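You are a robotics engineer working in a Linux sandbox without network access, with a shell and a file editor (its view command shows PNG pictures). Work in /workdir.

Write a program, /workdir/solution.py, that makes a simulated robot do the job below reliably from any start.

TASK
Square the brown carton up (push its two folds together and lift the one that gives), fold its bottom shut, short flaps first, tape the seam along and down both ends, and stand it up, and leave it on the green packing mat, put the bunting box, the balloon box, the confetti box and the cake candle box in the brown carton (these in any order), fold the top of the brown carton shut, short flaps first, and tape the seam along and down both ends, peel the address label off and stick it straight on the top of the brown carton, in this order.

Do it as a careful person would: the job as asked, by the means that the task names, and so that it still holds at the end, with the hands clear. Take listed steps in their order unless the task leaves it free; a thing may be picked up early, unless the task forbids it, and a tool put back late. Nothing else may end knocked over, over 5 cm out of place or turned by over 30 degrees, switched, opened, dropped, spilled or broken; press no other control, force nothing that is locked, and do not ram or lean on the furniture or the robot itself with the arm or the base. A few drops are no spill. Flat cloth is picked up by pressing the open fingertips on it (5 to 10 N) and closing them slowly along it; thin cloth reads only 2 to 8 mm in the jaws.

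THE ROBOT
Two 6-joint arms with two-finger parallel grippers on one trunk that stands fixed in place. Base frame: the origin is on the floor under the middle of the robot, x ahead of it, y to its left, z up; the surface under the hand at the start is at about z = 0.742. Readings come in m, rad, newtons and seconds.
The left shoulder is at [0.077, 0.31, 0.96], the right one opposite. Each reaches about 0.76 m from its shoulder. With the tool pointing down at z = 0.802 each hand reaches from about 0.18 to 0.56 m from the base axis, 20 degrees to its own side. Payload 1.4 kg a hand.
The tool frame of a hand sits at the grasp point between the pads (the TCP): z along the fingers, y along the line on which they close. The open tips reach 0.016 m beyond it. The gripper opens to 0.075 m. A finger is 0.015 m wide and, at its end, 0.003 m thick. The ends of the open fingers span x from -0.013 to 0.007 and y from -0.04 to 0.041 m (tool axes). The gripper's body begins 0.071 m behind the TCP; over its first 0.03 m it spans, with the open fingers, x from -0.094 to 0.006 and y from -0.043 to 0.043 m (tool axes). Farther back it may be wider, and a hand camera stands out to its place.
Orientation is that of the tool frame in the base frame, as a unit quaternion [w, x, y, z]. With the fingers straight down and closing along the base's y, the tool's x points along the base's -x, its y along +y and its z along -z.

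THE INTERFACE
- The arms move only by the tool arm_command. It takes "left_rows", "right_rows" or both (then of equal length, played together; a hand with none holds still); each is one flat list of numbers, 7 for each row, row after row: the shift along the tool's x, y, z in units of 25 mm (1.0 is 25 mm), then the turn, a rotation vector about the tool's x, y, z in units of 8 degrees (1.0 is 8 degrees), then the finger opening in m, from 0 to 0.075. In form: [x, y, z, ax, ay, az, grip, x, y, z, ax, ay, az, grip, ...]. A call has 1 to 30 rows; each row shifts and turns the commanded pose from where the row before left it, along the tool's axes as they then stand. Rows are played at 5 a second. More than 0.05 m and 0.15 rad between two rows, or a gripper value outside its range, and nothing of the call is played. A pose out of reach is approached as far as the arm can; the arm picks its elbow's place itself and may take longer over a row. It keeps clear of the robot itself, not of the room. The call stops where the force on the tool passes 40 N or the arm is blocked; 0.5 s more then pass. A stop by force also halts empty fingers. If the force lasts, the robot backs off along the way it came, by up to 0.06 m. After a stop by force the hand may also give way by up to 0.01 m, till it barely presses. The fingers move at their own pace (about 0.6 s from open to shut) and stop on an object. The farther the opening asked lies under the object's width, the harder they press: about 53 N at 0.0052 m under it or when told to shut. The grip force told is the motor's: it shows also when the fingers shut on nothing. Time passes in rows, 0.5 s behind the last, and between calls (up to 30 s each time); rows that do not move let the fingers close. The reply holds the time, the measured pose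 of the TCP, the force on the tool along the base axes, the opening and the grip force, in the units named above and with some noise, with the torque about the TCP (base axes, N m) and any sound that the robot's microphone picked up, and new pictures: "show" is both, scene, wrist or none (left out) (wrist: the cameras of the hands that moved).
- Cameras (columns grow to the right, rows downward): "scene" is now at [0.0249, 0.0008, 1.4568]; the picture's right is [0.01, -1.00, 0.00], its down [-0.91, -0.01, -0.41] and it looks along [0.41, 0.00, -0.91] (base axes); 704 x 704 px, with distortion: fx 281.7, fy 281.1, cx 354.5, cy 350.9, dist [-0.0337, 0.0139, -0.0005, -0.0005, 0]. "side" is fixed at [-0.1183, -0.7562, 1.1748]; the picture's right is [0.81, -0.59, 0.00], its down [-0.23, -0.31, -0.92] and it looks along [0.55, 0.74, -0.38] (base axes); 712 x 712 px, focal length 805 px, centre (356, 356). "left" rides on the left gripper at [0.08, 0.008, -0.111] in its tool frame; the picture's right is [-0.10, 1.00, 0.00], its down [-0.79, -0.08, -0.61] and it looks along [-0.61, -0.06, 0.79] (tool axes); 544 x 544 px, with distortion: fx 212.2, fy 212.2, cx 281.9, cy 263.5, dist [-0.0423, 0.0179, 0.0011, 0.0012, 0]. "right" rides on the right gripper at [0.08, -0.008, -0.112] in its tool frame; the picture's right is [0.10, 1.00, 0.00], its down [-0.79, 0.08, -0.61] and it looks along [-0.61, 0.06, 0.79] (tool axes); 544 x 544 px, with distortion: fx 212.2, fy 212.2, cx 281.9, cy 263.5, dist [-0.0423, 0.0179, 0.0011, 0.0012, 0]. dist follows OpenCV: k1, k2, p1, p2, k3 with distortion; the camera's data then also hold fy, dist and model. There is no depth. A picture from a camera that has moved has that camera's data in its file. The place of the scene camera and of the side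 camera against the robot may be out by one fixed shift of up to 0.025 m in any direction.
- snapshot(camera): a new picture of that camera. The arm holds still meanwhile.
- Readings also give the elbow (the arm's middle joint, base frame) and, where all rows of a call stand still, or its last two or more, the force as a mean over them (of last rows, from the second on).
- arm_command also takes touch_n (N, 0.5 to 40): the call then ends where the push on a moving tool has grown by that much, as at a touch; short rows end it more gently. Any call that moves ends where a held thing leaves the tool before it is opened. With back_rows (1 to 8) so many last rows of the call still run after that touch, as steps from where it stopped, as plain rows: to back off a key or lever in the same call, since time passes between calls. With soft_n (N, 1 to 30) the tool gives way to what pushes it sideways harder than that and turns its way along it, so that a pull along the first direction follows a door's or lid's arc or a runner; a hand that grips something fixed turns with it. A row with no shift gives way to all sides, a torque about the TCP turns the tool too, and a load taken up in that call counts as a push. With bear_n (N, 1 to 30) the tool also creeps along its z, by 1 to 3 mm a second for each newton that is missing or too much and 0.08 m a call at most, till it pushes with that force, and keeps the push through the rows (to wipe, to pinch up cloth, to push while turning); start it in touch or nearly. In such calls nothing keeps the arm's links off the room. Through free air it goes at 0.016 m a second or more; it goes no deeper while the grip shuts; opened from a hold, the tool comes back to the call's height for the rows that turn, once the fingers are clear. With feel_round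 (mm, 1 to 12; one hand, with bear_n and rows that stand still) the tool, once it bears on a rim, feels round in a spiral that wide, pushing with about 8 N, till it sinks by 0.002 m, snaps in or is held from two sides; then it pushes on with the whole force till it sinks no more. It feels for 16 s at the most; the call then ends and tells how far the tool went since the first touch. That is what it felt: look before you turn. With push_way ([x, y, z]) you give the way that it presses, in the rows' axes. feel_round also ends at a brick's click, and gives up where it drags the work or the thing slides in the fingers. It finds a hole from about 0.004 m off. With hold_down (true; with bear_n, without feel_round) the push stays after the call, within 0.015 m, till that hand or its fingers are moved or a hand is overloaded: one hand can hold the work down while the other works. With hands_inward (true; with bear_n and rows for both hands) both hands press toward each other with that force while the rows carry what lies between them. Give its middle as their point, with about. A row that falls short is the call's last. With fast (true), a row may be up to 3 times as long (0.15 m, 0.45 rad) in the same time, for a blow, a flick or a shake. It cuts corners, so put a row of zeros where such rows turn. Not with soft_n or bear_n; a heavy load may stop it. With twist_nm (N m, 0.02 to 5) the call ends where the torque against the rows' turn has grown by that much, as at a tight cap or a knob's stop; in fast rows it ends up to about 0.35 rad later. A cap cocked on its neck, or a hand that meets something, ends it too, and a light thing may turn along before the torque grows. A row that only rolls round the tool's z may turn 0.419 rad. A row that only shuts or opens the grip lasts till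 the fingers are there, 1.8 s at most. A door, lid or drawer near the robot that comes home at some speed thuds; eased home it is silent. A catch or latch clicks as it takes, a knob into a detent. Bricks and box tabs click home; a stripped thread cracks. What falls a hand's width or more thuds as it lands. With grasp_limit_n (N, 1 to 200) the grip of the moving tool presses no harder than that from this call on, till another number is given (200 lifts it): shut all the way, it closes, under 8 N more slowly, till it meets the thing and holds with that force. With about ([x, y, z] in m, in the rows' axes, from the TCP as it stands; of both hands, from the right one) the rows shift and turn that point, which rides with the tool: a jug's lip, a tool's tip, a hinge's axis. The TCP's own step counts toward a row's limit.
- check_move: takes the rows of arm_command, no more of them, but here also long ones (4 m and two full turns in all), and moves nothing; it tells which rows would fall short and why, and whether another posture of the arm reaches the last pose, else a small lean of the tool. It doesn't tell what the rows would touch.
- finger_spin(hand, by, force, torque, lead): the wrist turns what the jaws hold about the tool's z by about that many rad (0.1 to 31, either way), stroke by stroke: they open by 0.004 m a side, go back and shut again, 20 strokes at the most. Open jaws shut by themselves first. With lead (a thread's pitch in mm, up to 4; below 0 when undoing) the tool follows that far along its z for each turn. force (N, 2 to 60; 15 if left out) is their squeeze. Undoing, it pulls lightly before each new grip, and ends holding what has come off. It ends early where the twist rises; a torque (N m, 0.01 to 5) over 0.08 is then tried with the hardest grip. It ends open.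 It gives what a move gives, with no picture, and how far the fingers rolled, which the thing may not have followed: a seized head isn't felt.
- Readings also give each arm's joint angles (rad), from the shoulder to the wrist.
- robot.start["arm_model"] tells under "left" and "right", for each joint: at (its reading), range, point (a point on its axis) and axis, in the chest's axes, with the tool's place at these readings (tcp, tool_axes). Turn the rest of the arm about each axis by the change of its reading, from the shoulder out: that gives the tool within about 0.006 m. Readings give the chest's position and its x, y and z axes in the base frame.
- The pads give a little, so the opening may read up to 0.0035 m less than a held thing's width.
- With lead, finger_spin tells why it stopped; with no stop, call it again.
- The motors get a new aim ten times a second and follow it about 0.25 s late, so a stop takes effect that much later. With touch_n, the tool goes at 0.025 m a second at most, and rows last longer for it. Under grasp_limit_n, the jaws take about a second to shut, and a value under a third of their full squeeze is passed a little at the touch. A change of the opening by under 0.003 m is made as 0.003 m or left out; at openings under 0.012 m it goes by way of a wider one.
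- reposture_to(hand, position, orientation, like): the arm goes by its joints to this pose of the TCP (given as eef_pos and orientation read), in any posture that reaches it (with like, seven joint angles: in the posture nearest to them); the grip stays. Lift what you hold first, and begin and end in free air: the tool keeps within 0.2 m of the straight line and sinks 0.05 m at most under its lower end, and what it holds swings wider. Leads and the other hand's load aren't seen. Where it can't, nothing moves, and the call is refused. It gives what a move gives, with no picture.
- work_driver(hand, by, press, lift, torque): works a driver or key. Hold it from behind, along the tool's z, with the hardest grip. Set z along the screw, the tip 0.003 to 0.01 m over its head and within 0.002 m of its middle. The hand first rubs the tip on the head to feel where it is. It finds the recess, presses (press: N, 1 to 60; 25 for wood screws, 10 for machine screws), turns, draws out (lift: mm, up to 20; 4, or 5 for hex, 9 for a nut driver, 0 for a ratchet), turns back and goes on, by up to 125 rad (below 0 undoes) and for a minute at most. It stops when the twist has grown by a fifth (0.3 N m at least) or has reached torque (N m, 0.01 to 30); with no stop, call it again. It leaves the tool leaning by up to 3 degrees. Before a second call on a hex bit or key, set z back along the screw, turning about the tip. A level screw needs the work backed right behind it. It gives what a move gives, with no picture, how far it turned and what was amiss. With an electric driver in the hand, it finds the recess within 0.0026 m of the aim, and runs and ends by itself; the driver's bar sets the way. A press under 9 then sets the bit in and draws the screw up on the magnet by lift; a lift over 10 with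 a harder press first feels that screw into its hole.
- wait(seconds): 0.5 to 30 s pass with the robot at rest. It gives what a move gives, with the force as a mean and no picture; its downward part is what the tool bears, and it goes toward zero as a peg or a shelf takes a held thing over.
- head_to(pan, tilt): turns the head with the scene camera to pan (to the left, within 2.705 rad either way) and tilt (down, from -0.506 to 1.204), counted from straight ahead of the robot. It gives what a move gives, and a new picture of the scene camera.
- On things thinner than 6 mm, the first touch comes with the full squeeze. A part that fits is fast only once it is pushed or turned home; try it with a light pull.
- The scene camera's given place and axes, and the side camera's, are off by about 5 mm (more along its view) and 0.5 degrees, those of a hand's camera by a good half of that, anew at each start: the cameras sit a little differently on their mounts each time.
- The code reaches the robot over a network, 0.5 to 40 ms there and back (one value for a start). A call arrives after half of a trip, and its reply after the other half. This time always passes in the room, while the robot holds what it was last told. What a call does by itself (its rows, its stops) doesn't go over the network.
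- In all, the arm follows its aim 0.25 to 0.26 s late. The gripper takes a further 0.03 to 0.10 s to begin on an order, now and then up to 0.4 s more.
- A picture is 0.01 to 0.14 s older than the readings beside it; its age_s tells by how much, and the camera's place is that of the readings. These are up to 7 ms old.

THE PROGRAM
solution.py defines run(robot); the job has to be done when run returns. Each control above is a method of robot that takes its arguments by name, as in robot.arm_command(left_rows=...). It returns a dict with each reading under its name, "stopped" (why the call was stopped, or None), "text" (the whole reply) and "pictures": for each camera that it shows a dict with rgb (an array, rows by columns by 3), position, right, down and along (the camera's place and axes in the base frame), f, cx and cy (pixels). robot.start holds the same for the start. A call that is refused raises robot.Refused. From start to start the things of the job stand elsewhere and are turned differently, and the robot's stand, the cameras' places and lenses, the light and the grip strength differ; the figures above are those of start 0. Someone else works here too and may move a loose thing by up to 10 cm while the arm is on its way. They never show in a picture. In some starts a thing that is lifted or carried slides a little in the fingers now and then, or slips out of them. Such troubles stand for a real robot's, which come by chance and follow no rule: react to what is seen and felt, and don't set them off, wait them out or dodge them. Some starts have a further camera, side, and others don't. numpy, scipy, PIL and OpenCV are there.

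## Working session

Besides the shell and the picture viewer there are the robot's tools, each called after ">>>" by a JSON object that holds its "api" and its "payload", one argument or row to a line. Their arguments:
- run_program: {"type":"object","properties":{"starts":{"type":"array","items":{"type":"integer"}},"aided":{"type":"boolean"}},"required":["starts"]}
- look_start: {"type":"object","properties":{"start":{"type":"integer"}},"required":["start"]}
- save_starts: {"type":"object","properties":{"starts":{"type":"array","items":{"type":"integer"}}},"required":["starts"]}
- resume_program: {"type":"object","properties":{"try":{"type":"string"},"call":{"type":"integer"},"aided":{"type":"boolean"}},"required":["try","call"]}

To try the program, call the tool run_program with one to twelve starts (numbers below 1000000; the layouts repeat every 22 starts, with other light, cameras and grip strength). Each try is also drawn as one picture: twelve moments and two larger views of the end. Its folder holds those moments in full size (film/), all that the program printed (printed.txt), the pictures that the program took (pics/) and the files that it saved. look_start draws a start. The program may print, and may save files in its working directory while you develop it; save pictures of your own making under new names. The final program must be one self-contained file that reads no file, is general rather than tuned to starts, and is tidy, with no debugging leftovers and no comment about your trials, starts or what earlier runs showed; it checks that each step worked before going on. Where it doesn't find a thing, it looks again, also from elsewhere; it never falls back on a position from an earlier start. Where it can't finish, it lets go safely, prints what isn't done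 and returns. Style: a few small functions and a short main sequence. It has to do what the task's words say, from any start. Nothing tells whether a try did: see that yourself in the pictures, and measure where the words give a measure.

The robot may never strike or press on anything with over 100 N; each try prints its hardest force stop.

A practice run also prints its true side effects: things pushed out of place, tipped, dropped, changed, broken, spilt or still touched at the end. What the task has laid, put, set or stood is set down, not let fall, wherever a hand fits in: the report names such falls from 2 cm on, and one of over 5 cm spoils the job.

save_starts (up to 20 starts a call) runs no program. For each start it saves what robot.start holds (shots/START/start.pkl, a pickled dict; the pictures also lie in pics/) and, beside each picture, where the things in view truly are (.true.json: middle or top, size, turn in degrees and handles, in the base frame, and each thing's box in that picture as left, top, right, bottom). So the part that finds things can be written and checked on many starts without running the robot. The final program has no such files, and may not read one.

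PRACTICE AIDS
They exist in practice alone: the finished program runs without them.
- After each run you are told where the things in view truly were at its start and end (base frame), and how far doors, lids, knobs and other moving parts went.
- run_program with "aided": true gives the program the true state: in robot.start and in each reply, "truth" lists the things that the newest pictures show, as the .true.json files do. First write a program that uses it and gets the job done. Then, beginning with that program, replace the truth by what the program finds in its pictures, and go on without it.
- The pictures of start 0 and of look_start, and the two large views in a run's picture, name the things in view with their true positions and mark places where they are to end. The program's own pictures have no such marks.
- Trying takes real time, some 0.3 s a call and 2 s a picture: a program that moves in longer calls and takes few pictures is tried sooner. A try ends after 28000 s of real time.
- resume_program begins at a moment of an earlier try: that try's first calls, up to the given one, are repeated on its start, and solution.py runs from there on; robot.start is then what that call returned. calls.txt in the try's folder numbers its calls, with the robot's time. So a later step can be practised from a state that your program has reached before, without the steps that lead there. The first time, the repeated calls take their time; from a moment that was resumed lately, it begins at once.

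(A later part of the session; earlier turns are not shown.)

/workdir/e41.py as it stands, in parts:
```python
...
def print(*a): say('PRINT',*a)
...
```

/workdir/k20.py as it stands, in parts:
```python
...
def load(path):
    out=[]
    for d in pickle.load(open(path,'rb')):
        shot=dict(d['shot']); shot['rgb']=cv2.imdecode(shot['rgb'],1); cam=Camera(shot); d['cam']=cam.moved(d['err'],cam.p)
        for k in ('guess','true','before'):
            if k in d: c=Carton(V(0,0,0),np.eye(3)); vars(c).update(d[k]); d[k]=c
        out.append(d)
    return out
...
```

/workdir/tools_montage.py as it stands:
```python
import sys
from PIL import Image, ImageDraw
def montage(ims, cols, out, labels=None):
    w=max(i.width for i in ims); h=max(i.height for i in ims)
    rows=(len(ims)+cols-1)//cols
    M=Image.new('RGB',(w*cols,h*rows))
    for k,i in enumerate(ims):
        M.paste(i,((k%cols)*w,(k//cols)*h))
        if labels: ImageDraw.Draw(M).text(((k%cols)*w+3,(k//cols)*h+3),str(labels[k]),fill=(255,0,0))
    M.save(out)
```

```bash
cd /workdir && awk '$1>=300 && $1<=400' runs/088_start8/trace.txt | cut -c1-200; sed -n '/^> tape/,$p' runs/088_start8/log.txt | head -60 | cut -c1-220
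```

```text
300 0s seen_log/true_carton/tell snapshot side 
301 604s close/seal/tape rows12 | L tip [461 -58 915] f [ 0  0 22] o 0.0340 
302 609s take_gun/reach_for/travel rows16 | R tip [ 511 -380  811] f [-2  0  1] o 0.0497 
303 610s take_gun/reach_for/settle rows2 | R tip [ 513 -380  797] f [ 0 -1  1] o 0.0497 
304 610s take_gun/reach_for/settle rows2 | R tip [ 507 -380  791] f [2 0 0] o 0.0497 
305 612s take_gun/reach_for/settle rows2 | R tip [ 511 -380  795] f [-1  1  0] o 0.0497 
306 612s take_gun/reach_for/settle rows2 | R tip [ 507 -380  792] f [ 2  0 -1] o 0.0497 
307 0s take_gun/reach_for/look snapshot right 
308 614s seal/tape/take_gun rows4 | R tip [ 508 -381  752] f [-1  0  0] o 0.0497 
309 615s tape/take_gun/grip rows2 | R tip [ 508 -381  752] f [-1  0  0] o 0.0218 
310 617s close/seal/tape rows6 | R tip [ 515 -385  853] f [0 0 0] o 0.0000 roller s -510 x -75 z -46 rise -2 tq 0.01 tilt -87.7 yaw -2.0 
311 620s withdraw rows12 | L tip [ 482  -92 1007] f [0 0 0] o 0.0491 
312 622s withdraw rows5 | L tip [ 471  -58 1044] f [2 0 1] o 0.0491 
313 623s withdraw rows3 | R tip [ 515 -385  853] f [0 0 0] o 0.0149 
314 625s withdraw rows5 | R tip [ 514 -382  902] f [-1  0 -1] o 0.0149 
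315 629s park/travel rows19 | L tip [264 482 874] f [ 0  1 -1] o 0.0491 
316 633s park/travel rows17 | R tip [ 200 -500  974] f [1 0 1] o 0.0149 
317 634s park/reset reposture_to 
318 0s see/head_view snapshot scene 
319 0s seen_log/true_carton/tell snapshot side 
320 640s take_gun/reach_for/travel rows11 | R tip [ 489 -348  811] f [0 0 0] o 0.0500 
321 641s take_gun/reach_for/settle rows2 | R tip [ 489 -347  797] f [0 0 0] o 0.0500 
322 642s take_gun/reach_for/settle rows2 | R tip [ 489 -347  794] f [-1  0  1] o 0.0500 
323 0s take_gun/reach_for/look snapshot right 
324 643s close/move_gun/take_gun rows4 | R tip [ 491 -348  750] f [0 0 1] o 0.0500 
325 644s move_gun/take_gun/grip rows2 | R tip [ 492 -349  749] f [-1  1  2] o 0.0218 
326 646s close/move_gun rows10 | R tip [ 499 -353  809] f [-1  0  0] o 0.0000 roller s -495 x -94 z -89 rise -1 tq 0.02 tilt -88.3 yaw -1.3 
327 649s withdraw rows14 | L tip [341 438 795] f [-1  0  0] o 0.0641 
328 651s withdraw rows5 | L tip [325 458 834] f [ 0  0 -1] o 0.0641 
329 652s withdraw rows3 | R tip [ 499 -353  809] f [0 0 0] o 0.0149 
330 654s withdraw rows5 | R tip [ 497 -343  855] f [-1  1 -1] o 0.0149 
331 655s park/travel rows3 | L tip [266 484 872] f [0 2 1] o 0.0641 
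332 658s park/travel rows10 | R tip [ 199 -501  973] f [ 1 -1  0] o 0.0149 
333 658s park/reset reposture_to 
334 0s see/head_view snapshot scene 
335 0s seen_log/true_carton/tell snapshot side 
336 664s take_gun/reach_for/travel rows10 | R tip [ 486 -346  811] f [-2  0  0] o 0.0500 
337 665s take_gun/reach_for/settle rows2 | R tip [ 484 -344  796] f [0 0 0] o 0.0500 
338 666s take_gun/reach_for/settle rows2 | R tip [ 485 -346  793] f [-1  0  1] o 0.0500 
339 0s take_gun/reach_for/look snapshot right 
340 668s close/move_gun/take_gun rows4 | R tip [ 487 -347  748] f [0 0 0] o 0.0500 
341 669s move_gun/take_gun/grip rows2 | R tip [ 487 -347  748] f [0 0 1] o 0.0218 
342 672s close/move_gun rows10 | R tip [ 510 -357  809] f [-3  1 -5] o 0.0218 roller s -502 x -83 z -92 rise 0 tq 0.41 tilt -89.4 yaw 0.2 
343 672s move_gun/set_down/travel rows1 | R tip [ 510 -356  809] f [ 2  0 -4] o 0.0218 roller s -501 x -83 z -92 rise 0 tq 0.42 tilt -89.6 yaw 0.2 
344 673s move_gun/set_down/settle rows2 | R tip [ 510 -356  809] f [ 1  0 -4] o 0.0218 roller s -501 x -83 z -92 rise 0 tq 0.39 tilt -89.6 yaw 0.2 
345 674s move_gun/set_down/settle rows2 | R tip [ 508 -357  809] f [ 1 -1 -4] o 0.0218 roller s -502 x -85 z -92 rise 0 tq 0.36 tilt -89.7 yaw 0.2 
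346 675s close/move_gun/set_down rows4 | R tip [ 507 -357  759] f [ 1 -1 -4] o 0.0218 roller s -502 x -86 z -142 rise 0 tq 0.39 tilt -89.5 yaw 0.3 
347 677s close/move_gun/set_down rows3 | R tip [ 502 -356  750] f [-2  0 -1] o 0.0218 
348 678s move_gun/set_down/grip rows2 | R tip [ 503 -357  750] f [-1  1  0] o 0.0499 
349 679s close/move_gun/set_down rows3 | R tip [ 505 -357  807] f [1 0 0] o 0.0499 
350 680s park/travel rows1 | L tip [265 484 872] f [ 0  0 -1] o 0.0641 
351 683s park/travel rows11 | R tip [ 200 -500  974] f [ 0 -1  1] o 0.0499 
352 0s see/head_view snapshot scene 
353 0s seen_log/true_carton/tell snapshot side 
354 690s seal/fold_long/travel rows17 | R tip [405 -71 983] f [1 0 0] o 0.0000 
355 694s close/seal/fold_long rows15 | R tip [439 -64 916] f [-1 -1 19] o 0.0000 
356 698s seal/fold_long/travel rows17 | L tip [ 515   10 1043] f [-2  0  0] o 0.0000 
357 701s close/seal/fold_long rows12 | L tip [487  -3 969] f [0 0 0] o 0.0000 
358 0s seal/fold_long/tell snapshot side 
359 0s seal/fold_long/tell snapshot scene 
360 705s close/seal/fold_long rows19 | L tip [469   0 947] f [0 0 2] o 0.0340 
361 707s close/seal/fold_long rows5 | R tip [418 -84 968] f [ 0  0 -1] o 0.0000 
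362 710s seal/park/travel rows15 | R tip [ 201 -498  973] f [ 1 -1 -1] o 0.0000 
363 0s seal/see/head_view snapshot scene 
364 0s seen_log/true_carton/tell snapshot side 
365 717s close/seal/tape rows14 | L tip [470 -74 939] f [0 2 9] o 0.0338 
366 721s take_gun/reach_for/travel rows17 | R tip [ 496 -376  809] f [-1  0  0] o 0.0499 
367 722s take_gun/reach_for/settle rows2 | R tip [ 498 -376  796] f [-1  0  0] o 0.0499 
368 0s take_gun/reach_for/look snapshot right 
369 724s seal/tape/take_gun rows4 | R tip [ 499 -377  749] f [-1  0  0] o 0.0499 
370 725s tape/take_gun/grip rows2 | R tip [ 500 -377  749] f [-2  1  1] o 0.0218 
371 727s close/seal/tape rows6 | R tip [ 498 -378  851] f [ 3  0 -4] o 0.0218 roller s -498 x -78 z -49 rise -0 tq 0.25 tilt -89.5 yaw -0.4 
372 732s seal/tape/travel rows20 | R tip [ 525 -237 1052] f [ 2 -1 -4] o 0.0218 roller s -151 x 7 z -56 rise 90 tq 0.03 tilt -0.6 yaw -0.1 
373 733s seal/tape/settle rows2 | R tip [ 525 -237 1051] f [ 1  0 -4] o 0.0218 roller s -151 x 7 z -56 rise 90 tq 0.01 tilt -0.6 yaw -0.1 
374 0s seal/tape/gun_log snapshot scene 
375 0s seal/tape/gun_log snapshot side 
376 735s close/seal/tape rows7 | R tip [ 525 -234 1049] f [ 1 -8 -4] o 0.0218 roller s -140 x 11 z -57 rise 92 tq -1.28 tilt -0.1 yaw -2.8 
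377 737s close/seal/tape rows10 | R tip [ 516 -188 1120] f [ 0  0 -5] o 0.0218 roller s -97 x 10 z 13 rise 91 tq 0.05 tilt 0.3 yaw 2.1 
378 739s close/seal/tape rows5 | R tip [ 506 -153 1123] f [-1  0 -5] o 0.0218 roller s -82 x 8 z 14 rise 85 tq 0.14 tilt 0.1 yaw 1.2 
379 741s seal/tape/stretch rows6 | R tip [ 504 -136 1120] f [ 1 -1  0] o 0.0218 roller s -77 x 8 z 10 rise 81 tq 0.09 tilt -0.5 yaw 0.8 
380 742s seal/tape/stretch rows5 | R tip [ 498 -106 1118] f [ 0 -1  0] o 0.0218 roller s -67 x 8 z 9 rise 75 tq 0.01 tilt -0.6 yaw 0.0 
381 744s seal/tape/stretch rows7 | L tip [463 -32 950] f [ 0 -2  0] o 0.0340 | R tip [ 485  -60 1085] f [-1 -1 -4] o 0.0218 roller s -38 x -12 z -18 rise 69 tq 0.17 tilt -6.2 yaw 0.2 
382 746s seal/tape/stretch rows5 | L tip [463   6 945] f [ 2 -1 -1] o 0.0340 | R tip [ 494  -21 1087] f [-1 -1 -5] o 0.0218 roller s -3 x 6 z -16 rise 68 tq 0.17 tilt -5.9 yaw 0.5 
383 0s seal/tape/gun_log snapshot scene 
384 0s seal/tape/gun_log snapshot side 
385 748s close/seal/tape rows7 | L tip [456 101 950] f [ 1  0 -1] o 0.0340 
386 751s seal/tape/travel rows11 | L tip [ 384  438 1135] f [0 0 0] o 0.0000 
387 753s seal/tape/stretch rows10 | R tip [ 484   57 1079] f [-1 -2 -4] o 0.0218 roller s 36 x 20 z -13 rise 56 tq 0.24 tilt -3.8 yaw 0.6 
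388 756s seal/tape/stretch rows10 | R tip [ 464  129 1060] f [ 0 -2 -4] o 0.0218 roller s 75 x 22 z -12 rise 44 tq 0.28 tilt -1.9 yaw 0.3 
389 758s seal/tape/stretch rows11 | R tip [ 439  198 1021] f [ 0 -2 -4] o 0.0218 roller s 112 x 17 z -17 rise 29 tq 0.30 tilt -0.4 yaw 0.2 
390 0s seal/tape/gun_log snapshot scene 
391 0s seal/tape/gun_log snapshot side 
392 764s seal/tape/travel rows18 | L tip [ 417  -89 1029] f [-1  1  0] o 0.0000 
393 766s close/seal/tape rows11 | L tip [404 -74 938] f [ 0 -1  3] o 0.0000 
394 769s seal/tape/stretch rows9 | R tip [ 433  200 1005] f [ 0  1 -4] o 0.0218 roller s 97 x -2 z -1 rise 17 tq 0.28 tilt -0.8 yaw -3.9 
395 771s seal/tape/stretch rows6 | R tip [442 203 959] f [-2 -3 -3] o 0.0218 roller s 97 x 7 z -46 rise 17 tq 0.31 tilt -1.0 yaw -4.3 
396 772s close/seal/tape rows5 | R tip [440 230 979] f [ 0  0 -4] o 0.0218 roller s 139 x 23 z -55 rise 27 tq 0.25 tilt -0.1 yaw -0.2 
397 774s close/seal/tape rows6 | L tip [ 419  -91 1027] f [0 0 0] o 0.0000 
398 778s seal/tape/travel rows17 | L tip [ 384  443 1134] f [1 0 0] o 0.0000 
399 783s close/seal/tape rows21 | R tip [ 492   -7 1172] f [ 0  1 -4] o 0.0218 roller s -0 x 24 z 68 rise 65 tq 0.21 tilt -0.2 yaw -0.2 
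400 789s tape/set_down/travel rows23 | R tip [ 505 -380  814] f [-1  0  0] o 0.0218 roller s -500 x -72 z -81 rise -2 tq -0.23 tilt -87.9 yaw -2.1 
> tape
   wrist gun 0.86 False
   [310] stop: stopped in row 6 (right hand): the held thing left the tool; the commanded pose is now the measured one
PRINT a move was stopped: looking again
!! trouble a move was stopped ['<lambda>', 'close', 'seal', 'g', 'tape', 'move', 'move', 'play', 'play']
   refind gun False (np.float64(0.8647176174263368), array([ 0.513, -0.413,  0.769]))
[319] C [0.388, -0.077, 0.868] y-77.0 t90
     guess d [2 2 0] yaw -0.6 skew 0.0 flaps [] | fit d [1 1 0] yaw -0.0 skew 0.0 flaps [] misfit 0.009
== cp 20 call 319
> move_gun
   wrist gun 0.76 False
   [326] stop: stopped in row 5 (right hand): the held thing left the tool; the commanded pose is now the measured one
PRINT a move was stopped: looking again
!! trouble a move was stopped ['<lambda>', 'close', 'g', 'move_gun', 'move', 'move', 'play', 'play']
   refind gun False (np.float64(0.8502303254275396), array([ 0.508, -0.411,  0.769]))
[335] C [0.388, -0.077, 0.868] y-77.0 t90
     guess d [1 1 0] yaw -0.0 skew 0.0 flaps [] | fit d [1 1 0] yaw -0.0 skew 0.0 flaps [] misfit 0.009
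== cp 21 call 335
> move_gun
   wrist gun 0.83 False
   refind gun (np.float64(0.609066657642872), array([ 0.531, -0.423,  0.769])) (np.float64(0.8800088561666016), array([ 0.521, -0.419,  0.769]))
[353] C [0.388, -0.077, 0.868] y-77.0 t90
     guess d [1 1 0] yaw 0.0 skew 0.0 flaps [] | fit d [1 1 0] yaw -0.0 skew 0.0 flaps [] misfit 0.008
== cp 22 call 353
> fold_long
[359] long in L [0.484 0.012 0.974] [0. 0. 0.] R [ 0.431 -0.07   0.929] [-0. -1. 20.] C [0.39, -0.076, 0.868] y-77.0 t90 bB=53 fB=90 lB=90 lwall=88 rB=90 rwall=88
[364] C [0.38, -0.08, 0.868] y-77.0 t90 bB=59 fB=53 lB=88 lwall=88 rB=88
     guess d [9 3 0] yaw -0.1 skew -0.4 flaps [37, 1, 31, 2] | fit d [ 4 -1  0] yaw -0.7 skew -0.4 flaps [37, 1, 31, 2] misfit 0.013
> tape
   choose right 0.002 [-0.  0. -1.] [ 0.116 -0.993 -0.   ] blk3/ball2@1 0.002, blk5/ball10@1 0.021
   wrist gun 0.88 False
   gun: aim 10 read 7 true centre 41 handle 16 roller~76 f 0
   gun: aim 10 read 6 true centre 89 handle 55 roller~137 f -1
   gun: aim 10 read 17 true centre 28 handle -22 roller~99 f -0
   [395] text: the right forearm leant on something, up to 8 N
   strip False [set(), set(), set(), set(), set()] last z -46
   [396] text: the right forearm leant on something, up to 5 N
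   refind gun (np.float64(0.6815833580695553), array([ 0.521, -0.419,  0.769])) (np.float64(0.8426159033990442), array([ 0.517, -0.428,  0.769]))
[411] C [0.327, -0.051, 0.863] y-93.0 t88 rB=87 rwall=90
     guess d [ 56 -10   3] yaw 15.4 skew -1.6 flaps [] | fit d [-20   1 -45] yaw -0.3 skew -1.6 flaps [] misfit 0.003
== cp 23 call 411
> upend
PRINT the robot refused a call (0.11237954069413235 is not a number from 0 to 0.075): looking again
!! trouble the robot refused a call (0.11237954069413235 is not a number from 0 to 0.075) ['<lambda>', 'close', 'g', 'upend', 'take_flap', 'travel', 'play', 'play', 'call']
[416] C [0.327, -0.051, 0.863] y-93.0 t88 rB=87 rwall=90
     guess d [-20   1 -45] yaw -0.3 skew -1.6 flaps [] | fit d [-21   1 -45] yaw -0.1 skew -1.6 flaps [] misfit 0.003
== cp 24 call 416
> upend
PRINT the robot refused a call (0.11237954069413235 is not a number from 0 to 0.075): looking again
!! trouble the robot refused a call (0.11237954069413235 is not a number from 0 to 0.075) ['<lambda>', 'close', 'g', 'upend', 'take_flap', 'travel', 'play', 'play', 'call']
[421] C [0.327, -0.051, 0.863] y-93.0 t88 rB=87 rwall=90
     guess d [-21   1 -45] yaw -0.1 skew -1.6 flaps [] | fit d [-21   1 -45] yaw -0.4 skew -1.6 flaps [] misfit 0.003
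== cp 25 call 421
> upend
PRINT the robot refused a call (0.11237954069413235 is not a number from 0 to 0.075): looking again
!! trouble the robot refused a call (0.11237954069413235 is not a number from 0 to 0.075) ['<lambda>', 'close', 'g', 'upend', 'take_flap', 'travel', 'play', 'play', 'call']
[426] C [0.327, -0.051, 0.863] y-93.0 t88 rB=87 rwall=90
     guess d [-21   1 -45] yaw -0.4 skew -1.6 flaps [] | fit d [-20   1 -45] yaw -0.3 skew -1.6 flaps [] misfit 0.003
== cp 26 call 426
> upend
```

View /workdir/runs/088_start8/film.png

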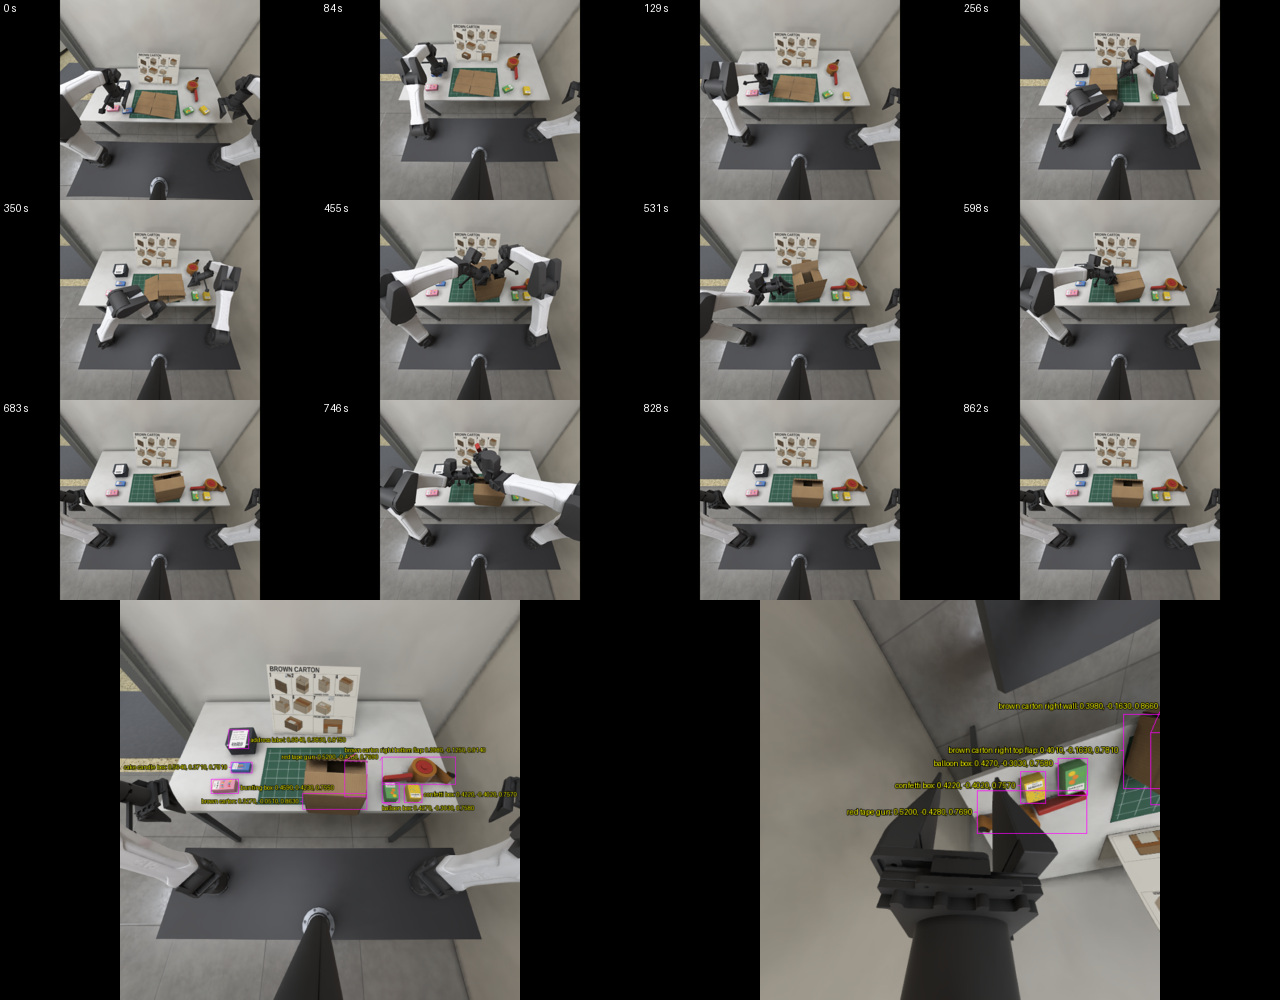

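```bash
cd /workdir && ls runs/088_start8/pics | grep png | awk -F_ '$1>=300 && $1<=400' | tr '\n' ' '; ls runs/088_start8/pics | wc -l; ls runs/088_start8/pics | tail -40 | tr '\n' ' '; echo; awk '$1>=270 && $1<=321' runs/088_start12/trace.txt | cut -c1-200
```

```text
308_side.png 309_scene.png 311_side.png 312_scene.png 319_scene.png 320_side.png 325_side.png 326_scene.png 330_scene.png 331_side.png 338_right.png 350_scene.png 351_side.png 355_right.png 366_scene.png 367_side.png 371_right.png 384_scene.png 385_side.png 390_side.png 391_scene.png 395_scene.png 396_side.png 400_right.png 238
391_scene.json 391_scene.png 395_scene.json 395_scene.png 396_side.json 396_side.png 400_right.json 400_right.png 406_scene.json 406_scene.png 407_side.json 407_side.png 415_scene.json 415_scene.png 416_side.json 416_side.png 422_scene.json 422_scene.png 423_side.json 423_side.png 443_scene.json 443_scene.png 444_side.json 444_side.png 448_scene.json 448_scene.png 449_side.json 449_side.png 453_scene.json 453_scene.png 454_side.json 454_side.png 458_scene.json 458_scene.png 459_side.json 459_side.png 463_scene.json 463_scene.png 464_side.json 464_side.png 
270 0s seal/fold_long/tell snapshot scene 
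271 585s close/seal/fold_long rows21 | L tip [444  22 920] f [ 0  0 14] o 0.0341 
272 586s close/seal/fold_long rows4 | R tip [422 -80 967] f [0 0 1] o 0.0000 
273 590s seal/park/travel rows15 | R tip [ 202 -500  974] f [ 0  0 -1] o 0.0000 
274 0s seal/see/head_view snapshot scene 
275 0s seen_log/true_carton/tell snapshot side 
276 596s close/seal/tape rows12 | L tip [461 -52 912] f [ 0  0 20] o 0.0341 
277 600s take_gun/reach_for/travel rows16 | R tip [ 469 -380  809] f [-1  0  0] o 0.0496 
278 601s take_gun/reach_for/settle rows2 | R tip [ 469 -380  793] f [0 0 0] o 0.0496 
279 0s take_gun/reach_for/look snapshot right 
280 603s seal/tape/take_gun rows4 | R tip [ 469 -379  747] f [-2  0  1] o 0.0496 
281 604s tape/take_gun/grip rows2 | R tip [ 472 -380  748] f [-1  1  1] o 0.0217 
282 606s close/seal/tape rows6 | R tip [ 469 -380  847] f [ 1  0 -6] o 0.0214 roller s -492 x -147 z -53 rise 0 tq 0.28 tilt 89.6 yaw -0.4 
283 610s seal/tape/travel rows18 | R tip [ 537 -225 1047] f [ 0  0 -3] o 0.0214 roller s -149 x -1 z -60 rise 90 tq 0.06 tilt -1.2 yaw 0.0 
284 611s seal/tape/settle rows2 | R tip [ 537 -225 1047] f [ 1  0 -4] o 0.0214 roller s -148 x -1 z -60 rise 90 tq 0.05 tilt -1.2 yaw 0.1 
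285 612s seal/tape/settle rows2 | R tip [ 537 -225 1052] f [ 1  0 -5] o 0.0214 roller s -148 x 1 z -55 rise 90 tq 0.09 tilt -0.7 yaw 0.0 
286 0s seal/tape/gun_log snapshot scene 
287 0s seal/tape/gun_log snapshot side 
288 614s close/seal/tape rows7 | R tip [ 534 -213 1049] f [ 1 -5 -3] o 0.0217 roller s -119 x -0 z -54 rise 96 tq -0.84 tilt -1.0 yaw 0.0 
289 616s close/seal/tape rows10 | R tip [ 523 -176 1119] f [ 0  0 -5] o 0.0214 roller s -92 x -1 z 13 rise 92 tq 0.08 tilt -0.7 yaw 2.6 
290 618s close/seal/tape rows5 | R tip [ 515 -144 1126] f [-2 -1 -5] o 0.0214 roller s -82 x 2 z 17 rise 85 tq 0.11 tilt -0.2 yaw 1.1 
291 620s seal/tape/stretch rows6 | R tip [ 509 -128 1118] f [-2 -2  0] o 0.0214 roller s -77 x -4 z 9 rise 81 tq 0.08 tilt -1.5 yaw 0.5 
292 621s seal/tape/stretch rows5 | R tip [ 506  -98 1117] f [ 0 -2  2] o 0.0214 roller s -69 x 2 z 9 rise 75 tq -0.04 tilt -1.4 yaw -0.1 
293 623s seal/tape/stretch rows6 | L tip [451  -3 922] f [ 1  0 11] o 0.0341 | R tip [ 495  -54 1116] f [-1 -2  2] o 0.0214 roller s -40 x 2 z 9 rise 70 tq -0.14 tilt -1.4 yaw -0.5 
294 624s seal/tape/stretch rows5 | L tip [441  37 922] f [ 1 -1 10] o 0.0341 | R tip [ 485  -20 1115] f [ 0 -1  2] o 0.0214 roller s -6 x 3 z 9 rise 69 tq -0.15 tilt -1.3 yaw -0.1 
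295 0s seal/tape/gun_log snapshot scene 
296 0s seal/tape/gun_log snapshot side 
297 626s close/seal/tape rows8 | L tip [413 139 924] f [ 0 -2  0] o 0.0341 
298 629s seal/tape/travel rows11 | L tip [ 369  418 1194] f [ 0  0 -1] o 0.0000 
299 632s seal/tape/stretch rows10 | R tip [ 462   59 1081] f [ 0 -2 -5] o 0.0214 roller s 34 x -7 z -10 rise 56 tq 0.20 tilt -4.4 yaw 0.6 
300 634s seal/tape/stretch rows10 | R tip [ 452  134 1062] f [ 0 -3 -3] o 0.0214 roller s 74 x 9 z -10 rise 44 tq 0.24 tilt -2.9 yaw 0.7 
301 637s seal/tape/stretch rows11 | R tip [ 429  203 1022] f [-1 -2 -4] o 0.0214 roller s 110 x 11 z -15 rise 28 tq 0.29 tilt -1.3 yaw 0.8 
302 0s seal/tape/gun_log snapshot scene 
303 0s seal/tape/gun_log snapshot side 
304 642s seal/tape/travel rows19 | L tip [ 422 -101  962] f [0 0 1] o 0.0000 
305 645s close/seal/tape rows12 | L tip [419 -93 914] f [-1  1 21] o 0.0000 
306 648s seal/tape/stretch rows9 | R tip [ 422  205 1006] f [ 1  1 -4] o 0.0214 roller s 95 x -8 z 1 rise 17 tq 0.25 tilt -1.5 yaw -3.7 
307 649s seal/tape/stretch rows6 | R tip [430 206 959] f [ 0  1 -3] o 0.0214 roller s 94 x -2 z -45 rise 16 tq 0.25 tilt -1.7 yaw -4.1 
308 651s close/seal/tape rows5 | R tip [427 235 984] f [ 0 -3 -4] o 0.0214 roller s 139 x 18 z -51 rise 27 tq 0.26 tilt -0.1 yaw 0.0 
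309 652s close/seal/tape rows6 | L tip [422 -98 962] f [ 0  1 -1] o 0.0000 
310 657s seal/tape/travel rows18 | L tip [ 371  415 1193] f [ 0  0 -1] o 0.0000 
311 662s close/seal/tape rows21 | R tip [ 494    1 1175] f [ 1  2 -4] o 0.0214 roller s -2 x 19 z 72 rise 65 tq 0.14 tilt -0.6 yaw -0.1 
312 667s tape/set_down/travel rows21 | R tip [ 473 -387  813] f [-2  0  0] o 0.0000 roller s -499 x -144 z -81 rise -2 tq -0.02 tilt -88.0 yaw -2.0 
313 668s withdraw rows3 | L tip [ 368  414 1193] f [1 1 1] o 0.0149 
314 670s withdraw rows5 | L tip [ 370  414 1254] f [ 0  0 -2] o 0.0149 
315 671s withdraw rows3 | R tip [ 474 -387  813] f [0 0 0] o 0.0149 
316 672s withdraw rows5 | R tip [ 472 -386  860] f [ 0  1 -1] o 0.0149 
317 676s park/travel rows13 | L tip [196 497 974] f [0 0 2] o 0.0149 
318 680s park/travel rows17 | R tip [ 201 -502  972] f [ 0 -1  1] o 0.0149 
319 681s park/reset reposture_to 
320 0s see/head_view snapshot scene 
321 0s seen_log/true_carton/tell snapshot side 
```

```bash
cd /workdir && ls runs/088_start12/pics | grep png | tail -22 | tr '\n' ' '; echo; for n in 384 390; do python3 - <<EOF
import json,glob
for f in sorted(glob.glob('/workdir/runs/088_start8/pics/${n}_*.json')): print(f, list(json.load(open(f)).keys()))
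EOF
done; grep -n "" runs/088_start8/calls.txt | sed -n 368,378p | cut -c1-150; cat mont.py
```

```text
278_scene.png 279_side.png 280_scene.png 281_side.png 282_scene.png 283_side.png 285_scene.png 292_scene.png 293_side.png 298_side.png 299_scene.png 303_scene.png 304_side.png 308_right.png 315_scene.png 316_side.png 324_scene.png 325_side.png 331_scene.png 332_side.png 350_scene.png 351_side.png 
/workdir/runs/088_start8/pics/384_scene.json ['position', 'right', 'down', 'along', 'f', 'cx', 'cy', 'fy', 'dist', 'model', 'age_s']
/workdir/runs/088_start8/pics/390_side.json ['position', 'right', 'down', 'along', 'f', 'cx', 'cy', 'age_s']
368:368 722.1 s snapshot
369:369 723.5 s arm_command
370:370 725.2 s arm_command
371:371 727.0 s arm_command
372:372 731.9 s arm_command
373:373 732.8 s arm_command
374:374 732.8 s snapshot
375:375 732.9 s snapshot
376:376 734.8 s arm_command
377:377 737.4 s arm_command
378:378 738.9 s arm_command
#!/usr/bin/env python3
"""mont.py out cols size files...  (file may end in @x0,y0,x1,y1)"""
import sys
from PIL import Image, ImageDraw
out,cols,size=sys.argv[1],int(sys.argv[2]),int(sys.argv[3]); ims=[];L=[]
for f in sys.argv[4:]:
    f,_,c=f.partition('@'); i=Image.open(f).convert('RGB')
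    if c: i=i.crop(tuple(map(int,c.split(','))))
    ims.append(i.resize((size,int(size*i.height/i.width)),Image.LANCZOS)); L.append(f.split('/')[-1][:-4])
from tools_montage import montage
montage(ims,cols,out,L)
```

```bash
cd /workdir && ls runs/088_start8/pics | grep png | tr '\n' ' ' | grep -o '40[0-9]_.*' | cut -c1-200; P=runs/088_start8/pics; Q=runs/088_start12/pics; ./mont.py m.png 3 460 $P/400_right.png $P/406_scene.png@250,130,560,440 $P/407_side.png $Q/308_right.png $Q/315_scene.png@250,130,560,440 $Q/316_side.png
```

```text
400_right.png 406_scene.png 407_side.png 415_scene.png 416_side.png 422_scene.png 423_side.png 443_scene.png 444_side.png 448_scene.png 449_side.png 453_scene.png 454_side.png 458_scene.png 459_side.p
```

View /workdir/m.png

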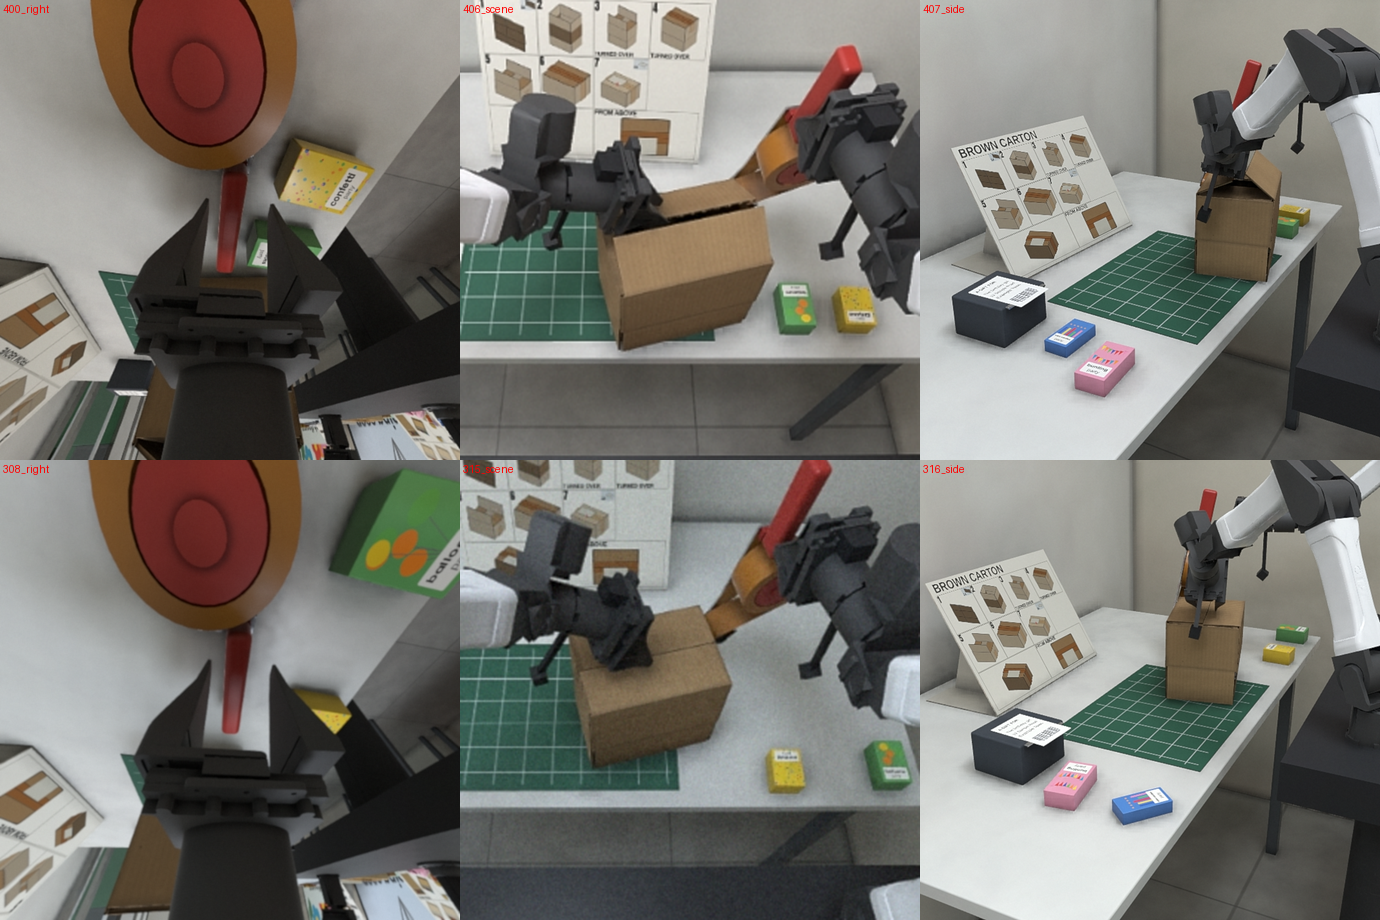

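```bash
cd /workdir && for d in runs/085_start? runs/088_start*; do echo "== $d"; grep -A2 -E "take_gun rows" $d/trace.txt | grep -v '^--' | awk '{ if ($0 ~ /take_gun rows/) {printf "%s %s ", $1, ($3 ~ /move_gun/ ? "MOVE":"TAPE")} else if ($0 ~ /grip/) { match($0,/tip \[.*\] f/); printf "%s ", substr($0,RSTART+4,RLENGTH-6); match($0,/ o [0-9.]+/); printf "%s", substr($0,RSTART,RLENGTH)} else { match($0,/ f \[.*\] o [0-9.]+/); printf " ->%s", substr($0,RSTART,RLENGTH); match($0,/tq [-0-9.]+/); print " " substr($0,RSTART,RLENGTH)} }'; done
```

```text
== runs/085_start0
140 MOVE [ 469 -448  749]  o 0.0218 -> f [ 2 -2 -5] o 0.0218 tq 0.41
267 TAPE [ 463 -383  749]  o 0.0218 -> f [ 1  0 -5] o 0.0218 tq 0.27
== runs/085_start1
126 MOVE [ 554 -421  754]  o 0.0219 -> f [-2  0 -4] o 0.0219 tq 0.42
223 TAPE [ 469 -381  749]  o 0.0219 -> f [-1 -1 -5] o 0.0219 tq 0.31
== runs/085_start2
143 MOVE [ 504 -431  748]  o 0.0218 -> f [ 1 -1 -4] o 0.0218 tq 0.40
== runs/085_start3
141 MOVE [ 557 -315  751]  o 0.0217 -> f [ 0  0 -5] o 0.0217 tq 0.42
238 TAPE [ 470 -380  749]  o 0.0217 -> f [ 0  0 -5] o 0.0217 tq 0.32
== runs/085_start4
206 MOVE [ 655 -257  753]  o 0.0219 -> f [ 0  0 -5] o 0.0219 tq 0.39
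== runs/085_start5
132 MOVE [ 491 -414  748]  o 0.0220 -> f [ 2  0 -5] o 0.0220 tq 0.43
248 TAPE [ 463 -388  750]  o 0.0220 -> f [ 1  0 -5] o 0.0220 tq 0.32
== runs/085_start6
149 MOVE [ 582 -443  750]  o 0.0220 -> f [-2 -1 -4] o 0.0220 tq 0.41
260 TAPE [ 465 -380  749]  o 0.0220 -> f [-1  0 -5] o 0.0220 tq 0.33
== runs/085_start7
128 MOVE [ 503 -361  748]  o 0.0218 -> f [ 2  0 -5] o 0.0218 tq 0.38
235 TAPE [ 463 -387  748]  o 0.0218 -> f [-1  0 -4] o 0.0218 tq 0.27
== runs/088_start10
142 MOVE [ 628 -438  752]  o 0.0217 -> f [ 1  0 -4] o 0.0217 tq 0.43
238 TAPE [ 498 -388  750]  o 0.0220 -> f [-1  0 -4] o 0.0220 tq 0.27
484 TAPE [ 496 -388  750]  o 0.0220 -> f [ 0  0 -5] o 0.0220 tq 0.30
543 TAPE [ 497 -388  749]  o 0.0220 -> f [ 0  0 -6] o 0.0220 tq 0.26
603 TAPE [ 491 -384  748]  o 0.0217 -> f [ 1 -1 -5] o 0.0220 tq 0.28
709 MOVE [ 488 -367  751]  o 0.0220 -> f [-2  2 -4] o 0.0217 tq 0.01
== runs/088_start11
124 MOVE [ 601 -323  750]  o 0.0217 -> f [ 3 -1 -5] o 0.0217 tq 0.43
221 TAPE [ 490 -386  750]  o 0.0220 -> f [ 0  0 -6] o 0.0220 tq 0.23
464 TAPE [ 482 -386  748]  o 0.0220 -> f [-2  0 -5] o 0.0220 tq 0.29
522 TAPE [ 482 -384  749]  o 0.0220 -> f [ 1 -1 -6] o 0.0220 tq 0.32
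583 TAPE [ 483 -384  751]  o 0.0220 -> f [0 0 0] o 0.0000 tq 0.01
== runs/088_start12
124 MOVE [ 563 -296  752]  o 0.0217 -> f [ 0  0 -6] o 0.0217 tq 0.39
280 TAPE [ 472 -380  748]  o 0.0217 -> f [ 1  0 -6] o 0.0214 tq 0.28
== runs/088_start13
165 MOVE [ 548 -302  754]  o 0.0217 -> f [-2  0 -4] o 0.0217 tq 0.40
265 TAPE [ 470 -380  748]  o 0.0217 -> f [ 1  0 -5] o 0.0217 tq 0.30
512 TAPE [ 463 -376  750]  o 0.0220 -> f [-1  0 -5] o 0.0217 tq 0.27
606 TAPE [ 457 -376  749]  o 0.0217 -> f [ 2  1 -5] o 0.0217 tq 0.33
699 TAPE [ 454 -377  748]  o 0.0217 -> f [ 0  0 -5] o 0.0217 tq 0.31
== runs/088_start14
125 MOVE [ 558 -372  752]  o 0.0218 -> f [ 2  0 -4] o 0.0218 tq 0.39
230 TAPE [ 469 -381  748]  o 0.0218 -> f [ 1 -1 -5] o 0.0218 tq 0.30
467 TAPE [ 463 -386  751]  o 0.0218 -> f [ 0  0 -4] o 0.0218 tq 0.27
526 TAPE [ 462 -385  748]  o 0.0218 -> f [ 0  0 -5] o 0.0218 tq 0.30
585 TAPE [ 462 -385  749]  o 0.0218 -> f [ 0  1 -4] o 0.0218 tq 0.27
== runs/088_start15
172 MOVE [ 560 -315  752]  o 0.0217 -> f [ 1  0 -4] o 0.0217 tq 0.42
366 TAPE [ 465 -389  749]  o 0.0220 -> f [0 0 1] o 0.0000 tq 0.02
== runs/088_start16
144 MOVE [ 610 -486  753]  o 0.0217 -> f [ 2  0 -5] o 0.0217 tq 0.42
== runs/088_start17
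168 MOVE [ 544 -324  750]  o 0.0218 -> f [ 0  0 -4] o 0.0218 tq 0.39
272 TAPE [ 463 -378  749]  o 0.0218 -> f [ 0  0 -5] o 0.0218 tq 0.31
514 TAPE [ 455 -382  749]  o 0.0218 -> f [ 1  1 -4] o 0.0218 tq 0.32
606 TAPE [ 452 -382  749]  o 0.0218 -> f [ 0  1 -6] o 0.0218 tq 0.29
665 MOVE [ 441 -357  751]  o 0.0218 -> f [-1  0 -3] o 0.0218 tq 0.42
713 TAPE [ 469 -380  749]  o 0.0218 -> f [ 1  0 -5] o 0.0218 tq 0.29
== runs/088_start8
197 MOVE [ 630 -337  752]  o 0.0218 -> f [-2  1 -4] o 0.0218 tq 0.36
308 TAPE [ 508 -381  752]  o 0.0218 -> f [0 0 0] o 0.0000 tq 0.01
324 MOVE [ 492 -349  749]  o 0.0218 -> f [-1  0  0] o 0.0000 tq 0.02
340 MOVE [ 487 -347  748]  o 0.0218 -> f [-3  1 -5] o 0.0218 tq 0.41
369 TAPE [ 500 -377  749]  o 0.0218 -> f [ 3  0 -4] o 0.0218 tq 0.25
== runs/088_start9
147 MOVE [ 591 -456  750]  o 0.0218 -> f [-2  0 -4] o 0.0218 tq 0.41
255 TAPE [ 510 -380  748]  o 0.0218 -> f [-2  0 -5] o 0.0218 tq 0.28
628 TAPE [ 508 -380  749]  o 0.0218 -> f [ 2  0 -4] o 0.0218 tq 0.30
687 TAPE [ 510 -380  749]  o 0.0218 -> f [-1  0  0] o 0.0000 tq -0.02
704 MOVE [ 458 -358  754]  o 0.0218 -> f [-3  0 -4] o 0.0218 tq 0.35
734 TAPE [ 509 -382  747]  o 0.0218 -> f [ 1  0 -5] o 0.0218 tq 0.24
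```

```bash
cd /workdir && sed -n '/^> upend/,$p' runs/088_start12/log.txt | cut -c1-210 | head -90
```

```text
> upend
   choose right -2.055 [ 0.127  0.988 -0.091] [-0.841  0.156  0.517] J4@12 -2.055, J6@4 0.017, J5@6 0.020
   confirm 0.003
[146] C [0.398, -0.071, 0.868] y-74.0 t90
     guess d [-9 -5  0] yaw -0.5 skew 0.9 flaps [-1, 0, 1, -1] | fit d [ 0 -1  0] yaw 0.4 skew 0.0 flaps [0, -1, 0, 0] misfit 0.013
== cp 11 call 146
> fold_right
   confirm 0.015
PRINT a move of the right hand is out of reach: looking again
!! trouble a move of the right hand is out of reach ['<lambda>', 'close', 'g', 'fold_right', 'stroke', 'move', 'move']
[162] C [0.392, -0.051, 0.868] y-76.0 t90
     guess d [  6 -23   0] yaw 1.5 skew -2.8 flaps [-1, -30, -3, -1] | fit d [ 1 -2  0] yaw 0.0 skew 0.0 flaps [0, 0, 0, 0] misfit 0.008
== cp 12 call 162
> spread
   confirm 0.005
[171] spread L [ 0.348 -0.011  0.968] [1. 1. 4.] R [ 0.579 -0.066  0.981] [-0.  0.  2.] C [0.391, -0.051, 0.868] y-75.0 t88 bB=-43 fB=-30 fT=-1 lwall=78 rB=30 rwall=78
[180] C [0.393, -0.049, 0.868] y-75.0 t90
     guess d [ 0 -3  0] yaw -0.6 skew 0.9 flaps [-1, 1, 17, 0] | fit d [1 0 0] yaw -0.0 skew 0.0 flaps [0, 0, 0, 0] misfit 0.005
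== cp 13 call 180
> slide
   confirm 0.004
[190] C [0.388, -0.067, 0.868] y-74.0 t90
     guess d [  2 -10   0] yaw -0.7 skew 0.1 flaps [-1, -1, 3, 2] | fit d [ 1 -1  0] yaw 0.0 skew 0.0 flaps [0, 0, 0, 0] misfit 0.009
== cp 14 call 190
> fold_right
   confirm 0.009
[209] C [0.388, -0.066, 0.868] y-74.0 t90
     guess d [  2 -11   0] yaw 0.3 skew -7.2 flaps [0, 8, 6, -4] | fit d [-1  5  0] yaw -0.0 skew 0.0 flaps [0, 0, 0, 0] misfit 0.006
== cp 15 call 209
> fold_left
[215] braced L [0.2   0.501 0.991] [-1. -0.  1.] R [ 0.452 -0.137  0.904] [-2. -0.  3.] C [0.389, -0.066, 0.868] y-75.0 t90 bB=-32 bT=1 fB=-10 lwall=87 rB=122
[225] C [0.39, -0.07, 0.868] y-74.0 t90
     guess d [-3  7  0] yaw -1.2 skew -0.5 flaps [0, -9, 1, 6] | fit d [0 2 0] yaw -0.0 skew 0.0 flaps [0, 0, 0, 0] misfit 0.004
== cp 16 call 225
> tuck
   confirm 0.004
   choose right 0.004 [ 0.508  0.151 -0.848] [-0.813 -0.241 -0.53 ] blk0/ball31@1 0.004, blk10/ball9@1 0.004, blk2/ball31@1 0.005
[235] pressed L [0.357 0.013 0.974] [-0.  2. -0.] R [ 0.481 -0.045  0.917] [2. 0. 6.] C [0.39, -0.069, 0.868] y-74.0 t90 bB=-32 bT=1 fB=-10 lB=104 lwall=87 rB=103 rwall=87
[238] tucked L [0.411 0.028 0.95 ] [-4. -4.  9.] R [ 0.486 -0.048  0.912] [ 5.  4. -6.] C [0.378, -0.075, 0.88] y-77.0 t93 bB=-32 bT=-4 fB=60 lB=112 lwall=92 rB=115 rwall=92
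[246] C [0.361, -0.04, 0.868] y-89.0 t90 rwall=87
     guess d [27 -8  1] yaw 15.8 skew -0.9 flaps [8, -11, 1, -19] | fit d [1 0 1] yaw -0.3 skew 0.2 flaps [0, 0, 0, 0] misfit 0.004
== cp 17 call 246
> slide
   choose left -0.979 [-0.313 -0.822 -0.475] [-0.464  0.569 -0.679] J4@0 -0.979
   choose right -1.797 [-0.464  0.569 -0.679] [-0.313 -0.822 -0.475] J4@8 -1.797
PRINT neither hand has room: looking again
!! trouble neither hand has room ['<lambda>', 'close', 'g', 'slide', 'take_near_flap', 'take_flap', 'choose_hand']
[248] C [0.361, -0.04, 0.868] y-89.0 t90
     guess d [1 0 0] yaw 0.1 skew 0.0 flaps [-1, 0, -1, -2] | fit d [1 0 0] yaw -0.0 skew 0.0 flaps [0, 0, 0, 0] misfit 0.004
== cp 18 call 248
> slide
   choose left -1.006 [-0.32  -0.822 -0.471] [-0.471  0.57  -0.673] J4@0 -1.006
   choose right -1.803 [-0.471  0.57  -0.673] [-0.32  -0.822 -0.471] J4@8 -1.803
PRINT neither hand has room: looking again
!! trouble neither hand has room ['<lambda>', 'close', 'g', 'slide', 'take_near_flap', 'take_flap', 'choose_hand']
[250] C [0.361, -0.04, 0.868] y-89.0 t90
     guess d [1 0 0] yaw -0.1 skew -0.0 flaps [0, -1, -2, -1] | fit d [1 0 0] yaw -0.0 skew 0.0 flaps [0, 0, 0, 0] misfit 0.004
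== cp 19 call 250
> slide
   choose left -0.988 [-0.315 -0.822 -0.474] [-0.467  0.569 -0.677] J4@0 -0.988
   choose right -1.799 [-0.467  0.569 -0.677] [-0.315 -0.822 -0.474] J4@8 -1.799
PRINT neither hand has room: looking again
!! trouble neither hand has room ['<lambda>', 'close', 'g', 'slide', 'take_near_flap', 'take_flap', 'choose_hand']
[252] C [0.361, -0.04, 0.868] y-89.0 t90
     guess d [1 0 0] yaw 0.0 skew -0.2 flaps [1, 0, -3, -1] | fit d [2 0 0] yaw -0.0 skew 0.0 flaps [0, 0, 0, 0] misfit 0.005
== cp 20 call 252
> slide
   choose left -0.970 [-0.31  -0.822 -0.478] [-0.458  0.57  -0.682] J4@0 -0.970
   choose right -1.793 [-0.458  0.57  -0.682] [-0.31  -0.822 -0.478] J4@8 -1.793
PRINT neither hand has room: looking again
!! trouble neither hand has room ['<lambda>', 'close', 'g', 'slide', 'take_near_flap', 'take_flap', 'choose_hand']
[254] C [0.361, -0.04, 0.868] y-89.0 t90
     guess d [2 0 0] yaw 0.1 skew -0.0 flaps [0, -1, -1, 0] | fit d [2 0 0] yaw -0.0 skew 0.0 flaps [0, 0, 0, 0] misfit 0.006
== cp 21 call 254
> slide
   choose right -1.789 [-0.452  0.571 -0.686] [-0.309 -0.821 -0.48 ] J4@8 -1.789
   confirm 0.004
[264] C [0.389, -0.076, 0.868] y-75.0 t90
     guess d [ 1 -1  0] yaw -0.5 skew 0.5 flaps [3, 2, -1, -2] | fit d [2 1 0] yaw -0.0 skew 0.0 flaps [0, 0, 0, 0] misfit 0.005
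== cp 22 call 264
> fold_long
[270] long in L [0.459 0.037 0.931] [ 1. -1.  6.] R [ 0.438 -0.068  0.928] [-1. -1. 21.] C [0.395, -0.074, 0.868] y-75.0 t90 bB=90 fB=90 lB=90 lwall=87 rB=90
[275] C [0.388, -0.076, 0.868] y-75.0 t90 bB=90 fB=90 fT=6 lB=90 lwall=87 rB=90
     guess d [3 2 0] yaw 0.2 skew 0.6 flaps [] | fit d [2 2 0] yaw -0.1 skew 0.6 flaps [] misfit 0.013
> tape
   wrist gun 0.87 False
   gun: aim 3 read 1 true centre 50 handle 32 roller~74 f -1
   gun: aim 3 read 3 true centre 51 handle 35 roller~73 f 6
   gun: aim 3 read 11 true centre 102 handle 84 roller~129 f 0
   strip False [set(), set(), set(), set(), set()] last z -45
```

```bash
cd /workdir && python3 - <<'EOF'
import json,glob,re
for d in ('088_start13','088_start12'):
    print(d,[f.split('/')[-1] for f in sorted(glob.glob(f'runs/{d}/pics/*.png'))][50:110])
EOF
```

```text
088_start13 ['192_right.png', '205_scene.png', '206_side.png', '208_scene.png', '216_scene.png', '217_side.png', '219_scene.png', '239_scene.png', '240_side.png', '244_side.png', '245_scene.png', '254_scene.png', '255_side.png', '257_scene.png', '266_side.png', '267_scene.png', '269_side.png', '270_scene.png', '277_scene.png', '278_side.png', '283_side.png', '284_scene.png', '288_scene.png', '289_side.png', '294_right.png', '301_scene.png', '302_side.png', '310_scene.png', '311_side.png', '317_scene.png', '318_side.png', '337_scene.png', '338_side.png', '339_scene.png', '344_scene.png', '347_side.png', '348_scene.png', '350_side.png', '351_scene.png', '353_side.png', '354_scene.png', '358_scene.png', '359_side.png', '361_scene.png', '369_scene.png', '370_side.png', '372_scene.png', '378_side.png', '379_scene.png', '387_scene.png', '388_side.png', '392_left.png', '399_scene.png', '404_scene.png', '405_side.png', '409_left.png',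 '416_scene.png', '421_scene.png', '422_side.png', '426_right.png']
088_start12 ['198_side.png', '199_scene.png', '207_scene.png', '208_side.png', '210_scene.png', '217_scene.png', '218_side.png', '220_scene.png', '237_scene.png', '238_side.png', '243_side.png', '244_scene.png', '253_scene.png', '254_side.png', '256_scene.png', '263_side.png', '264_scene.png', '266_side.png', '267_scene.png', '274_scene.png', '275_side.png', '276_scene.png', '277_side.png', '278_scene.png', '279_side.png', '280_scene.png', '281_side.png', '282_scene.png', '283_side.png', '285_scene.png', '292_scene.png', '293_side.png', '298_side.png', '299_scene.png', '303_scene.png', '304_side.png', '308_right.png', '315_scene.png', '316_side.png', '324_scene.png', '325_side.png', '331_scene.png', '332_side.png', '350_scene.png', '351_side.png']
```

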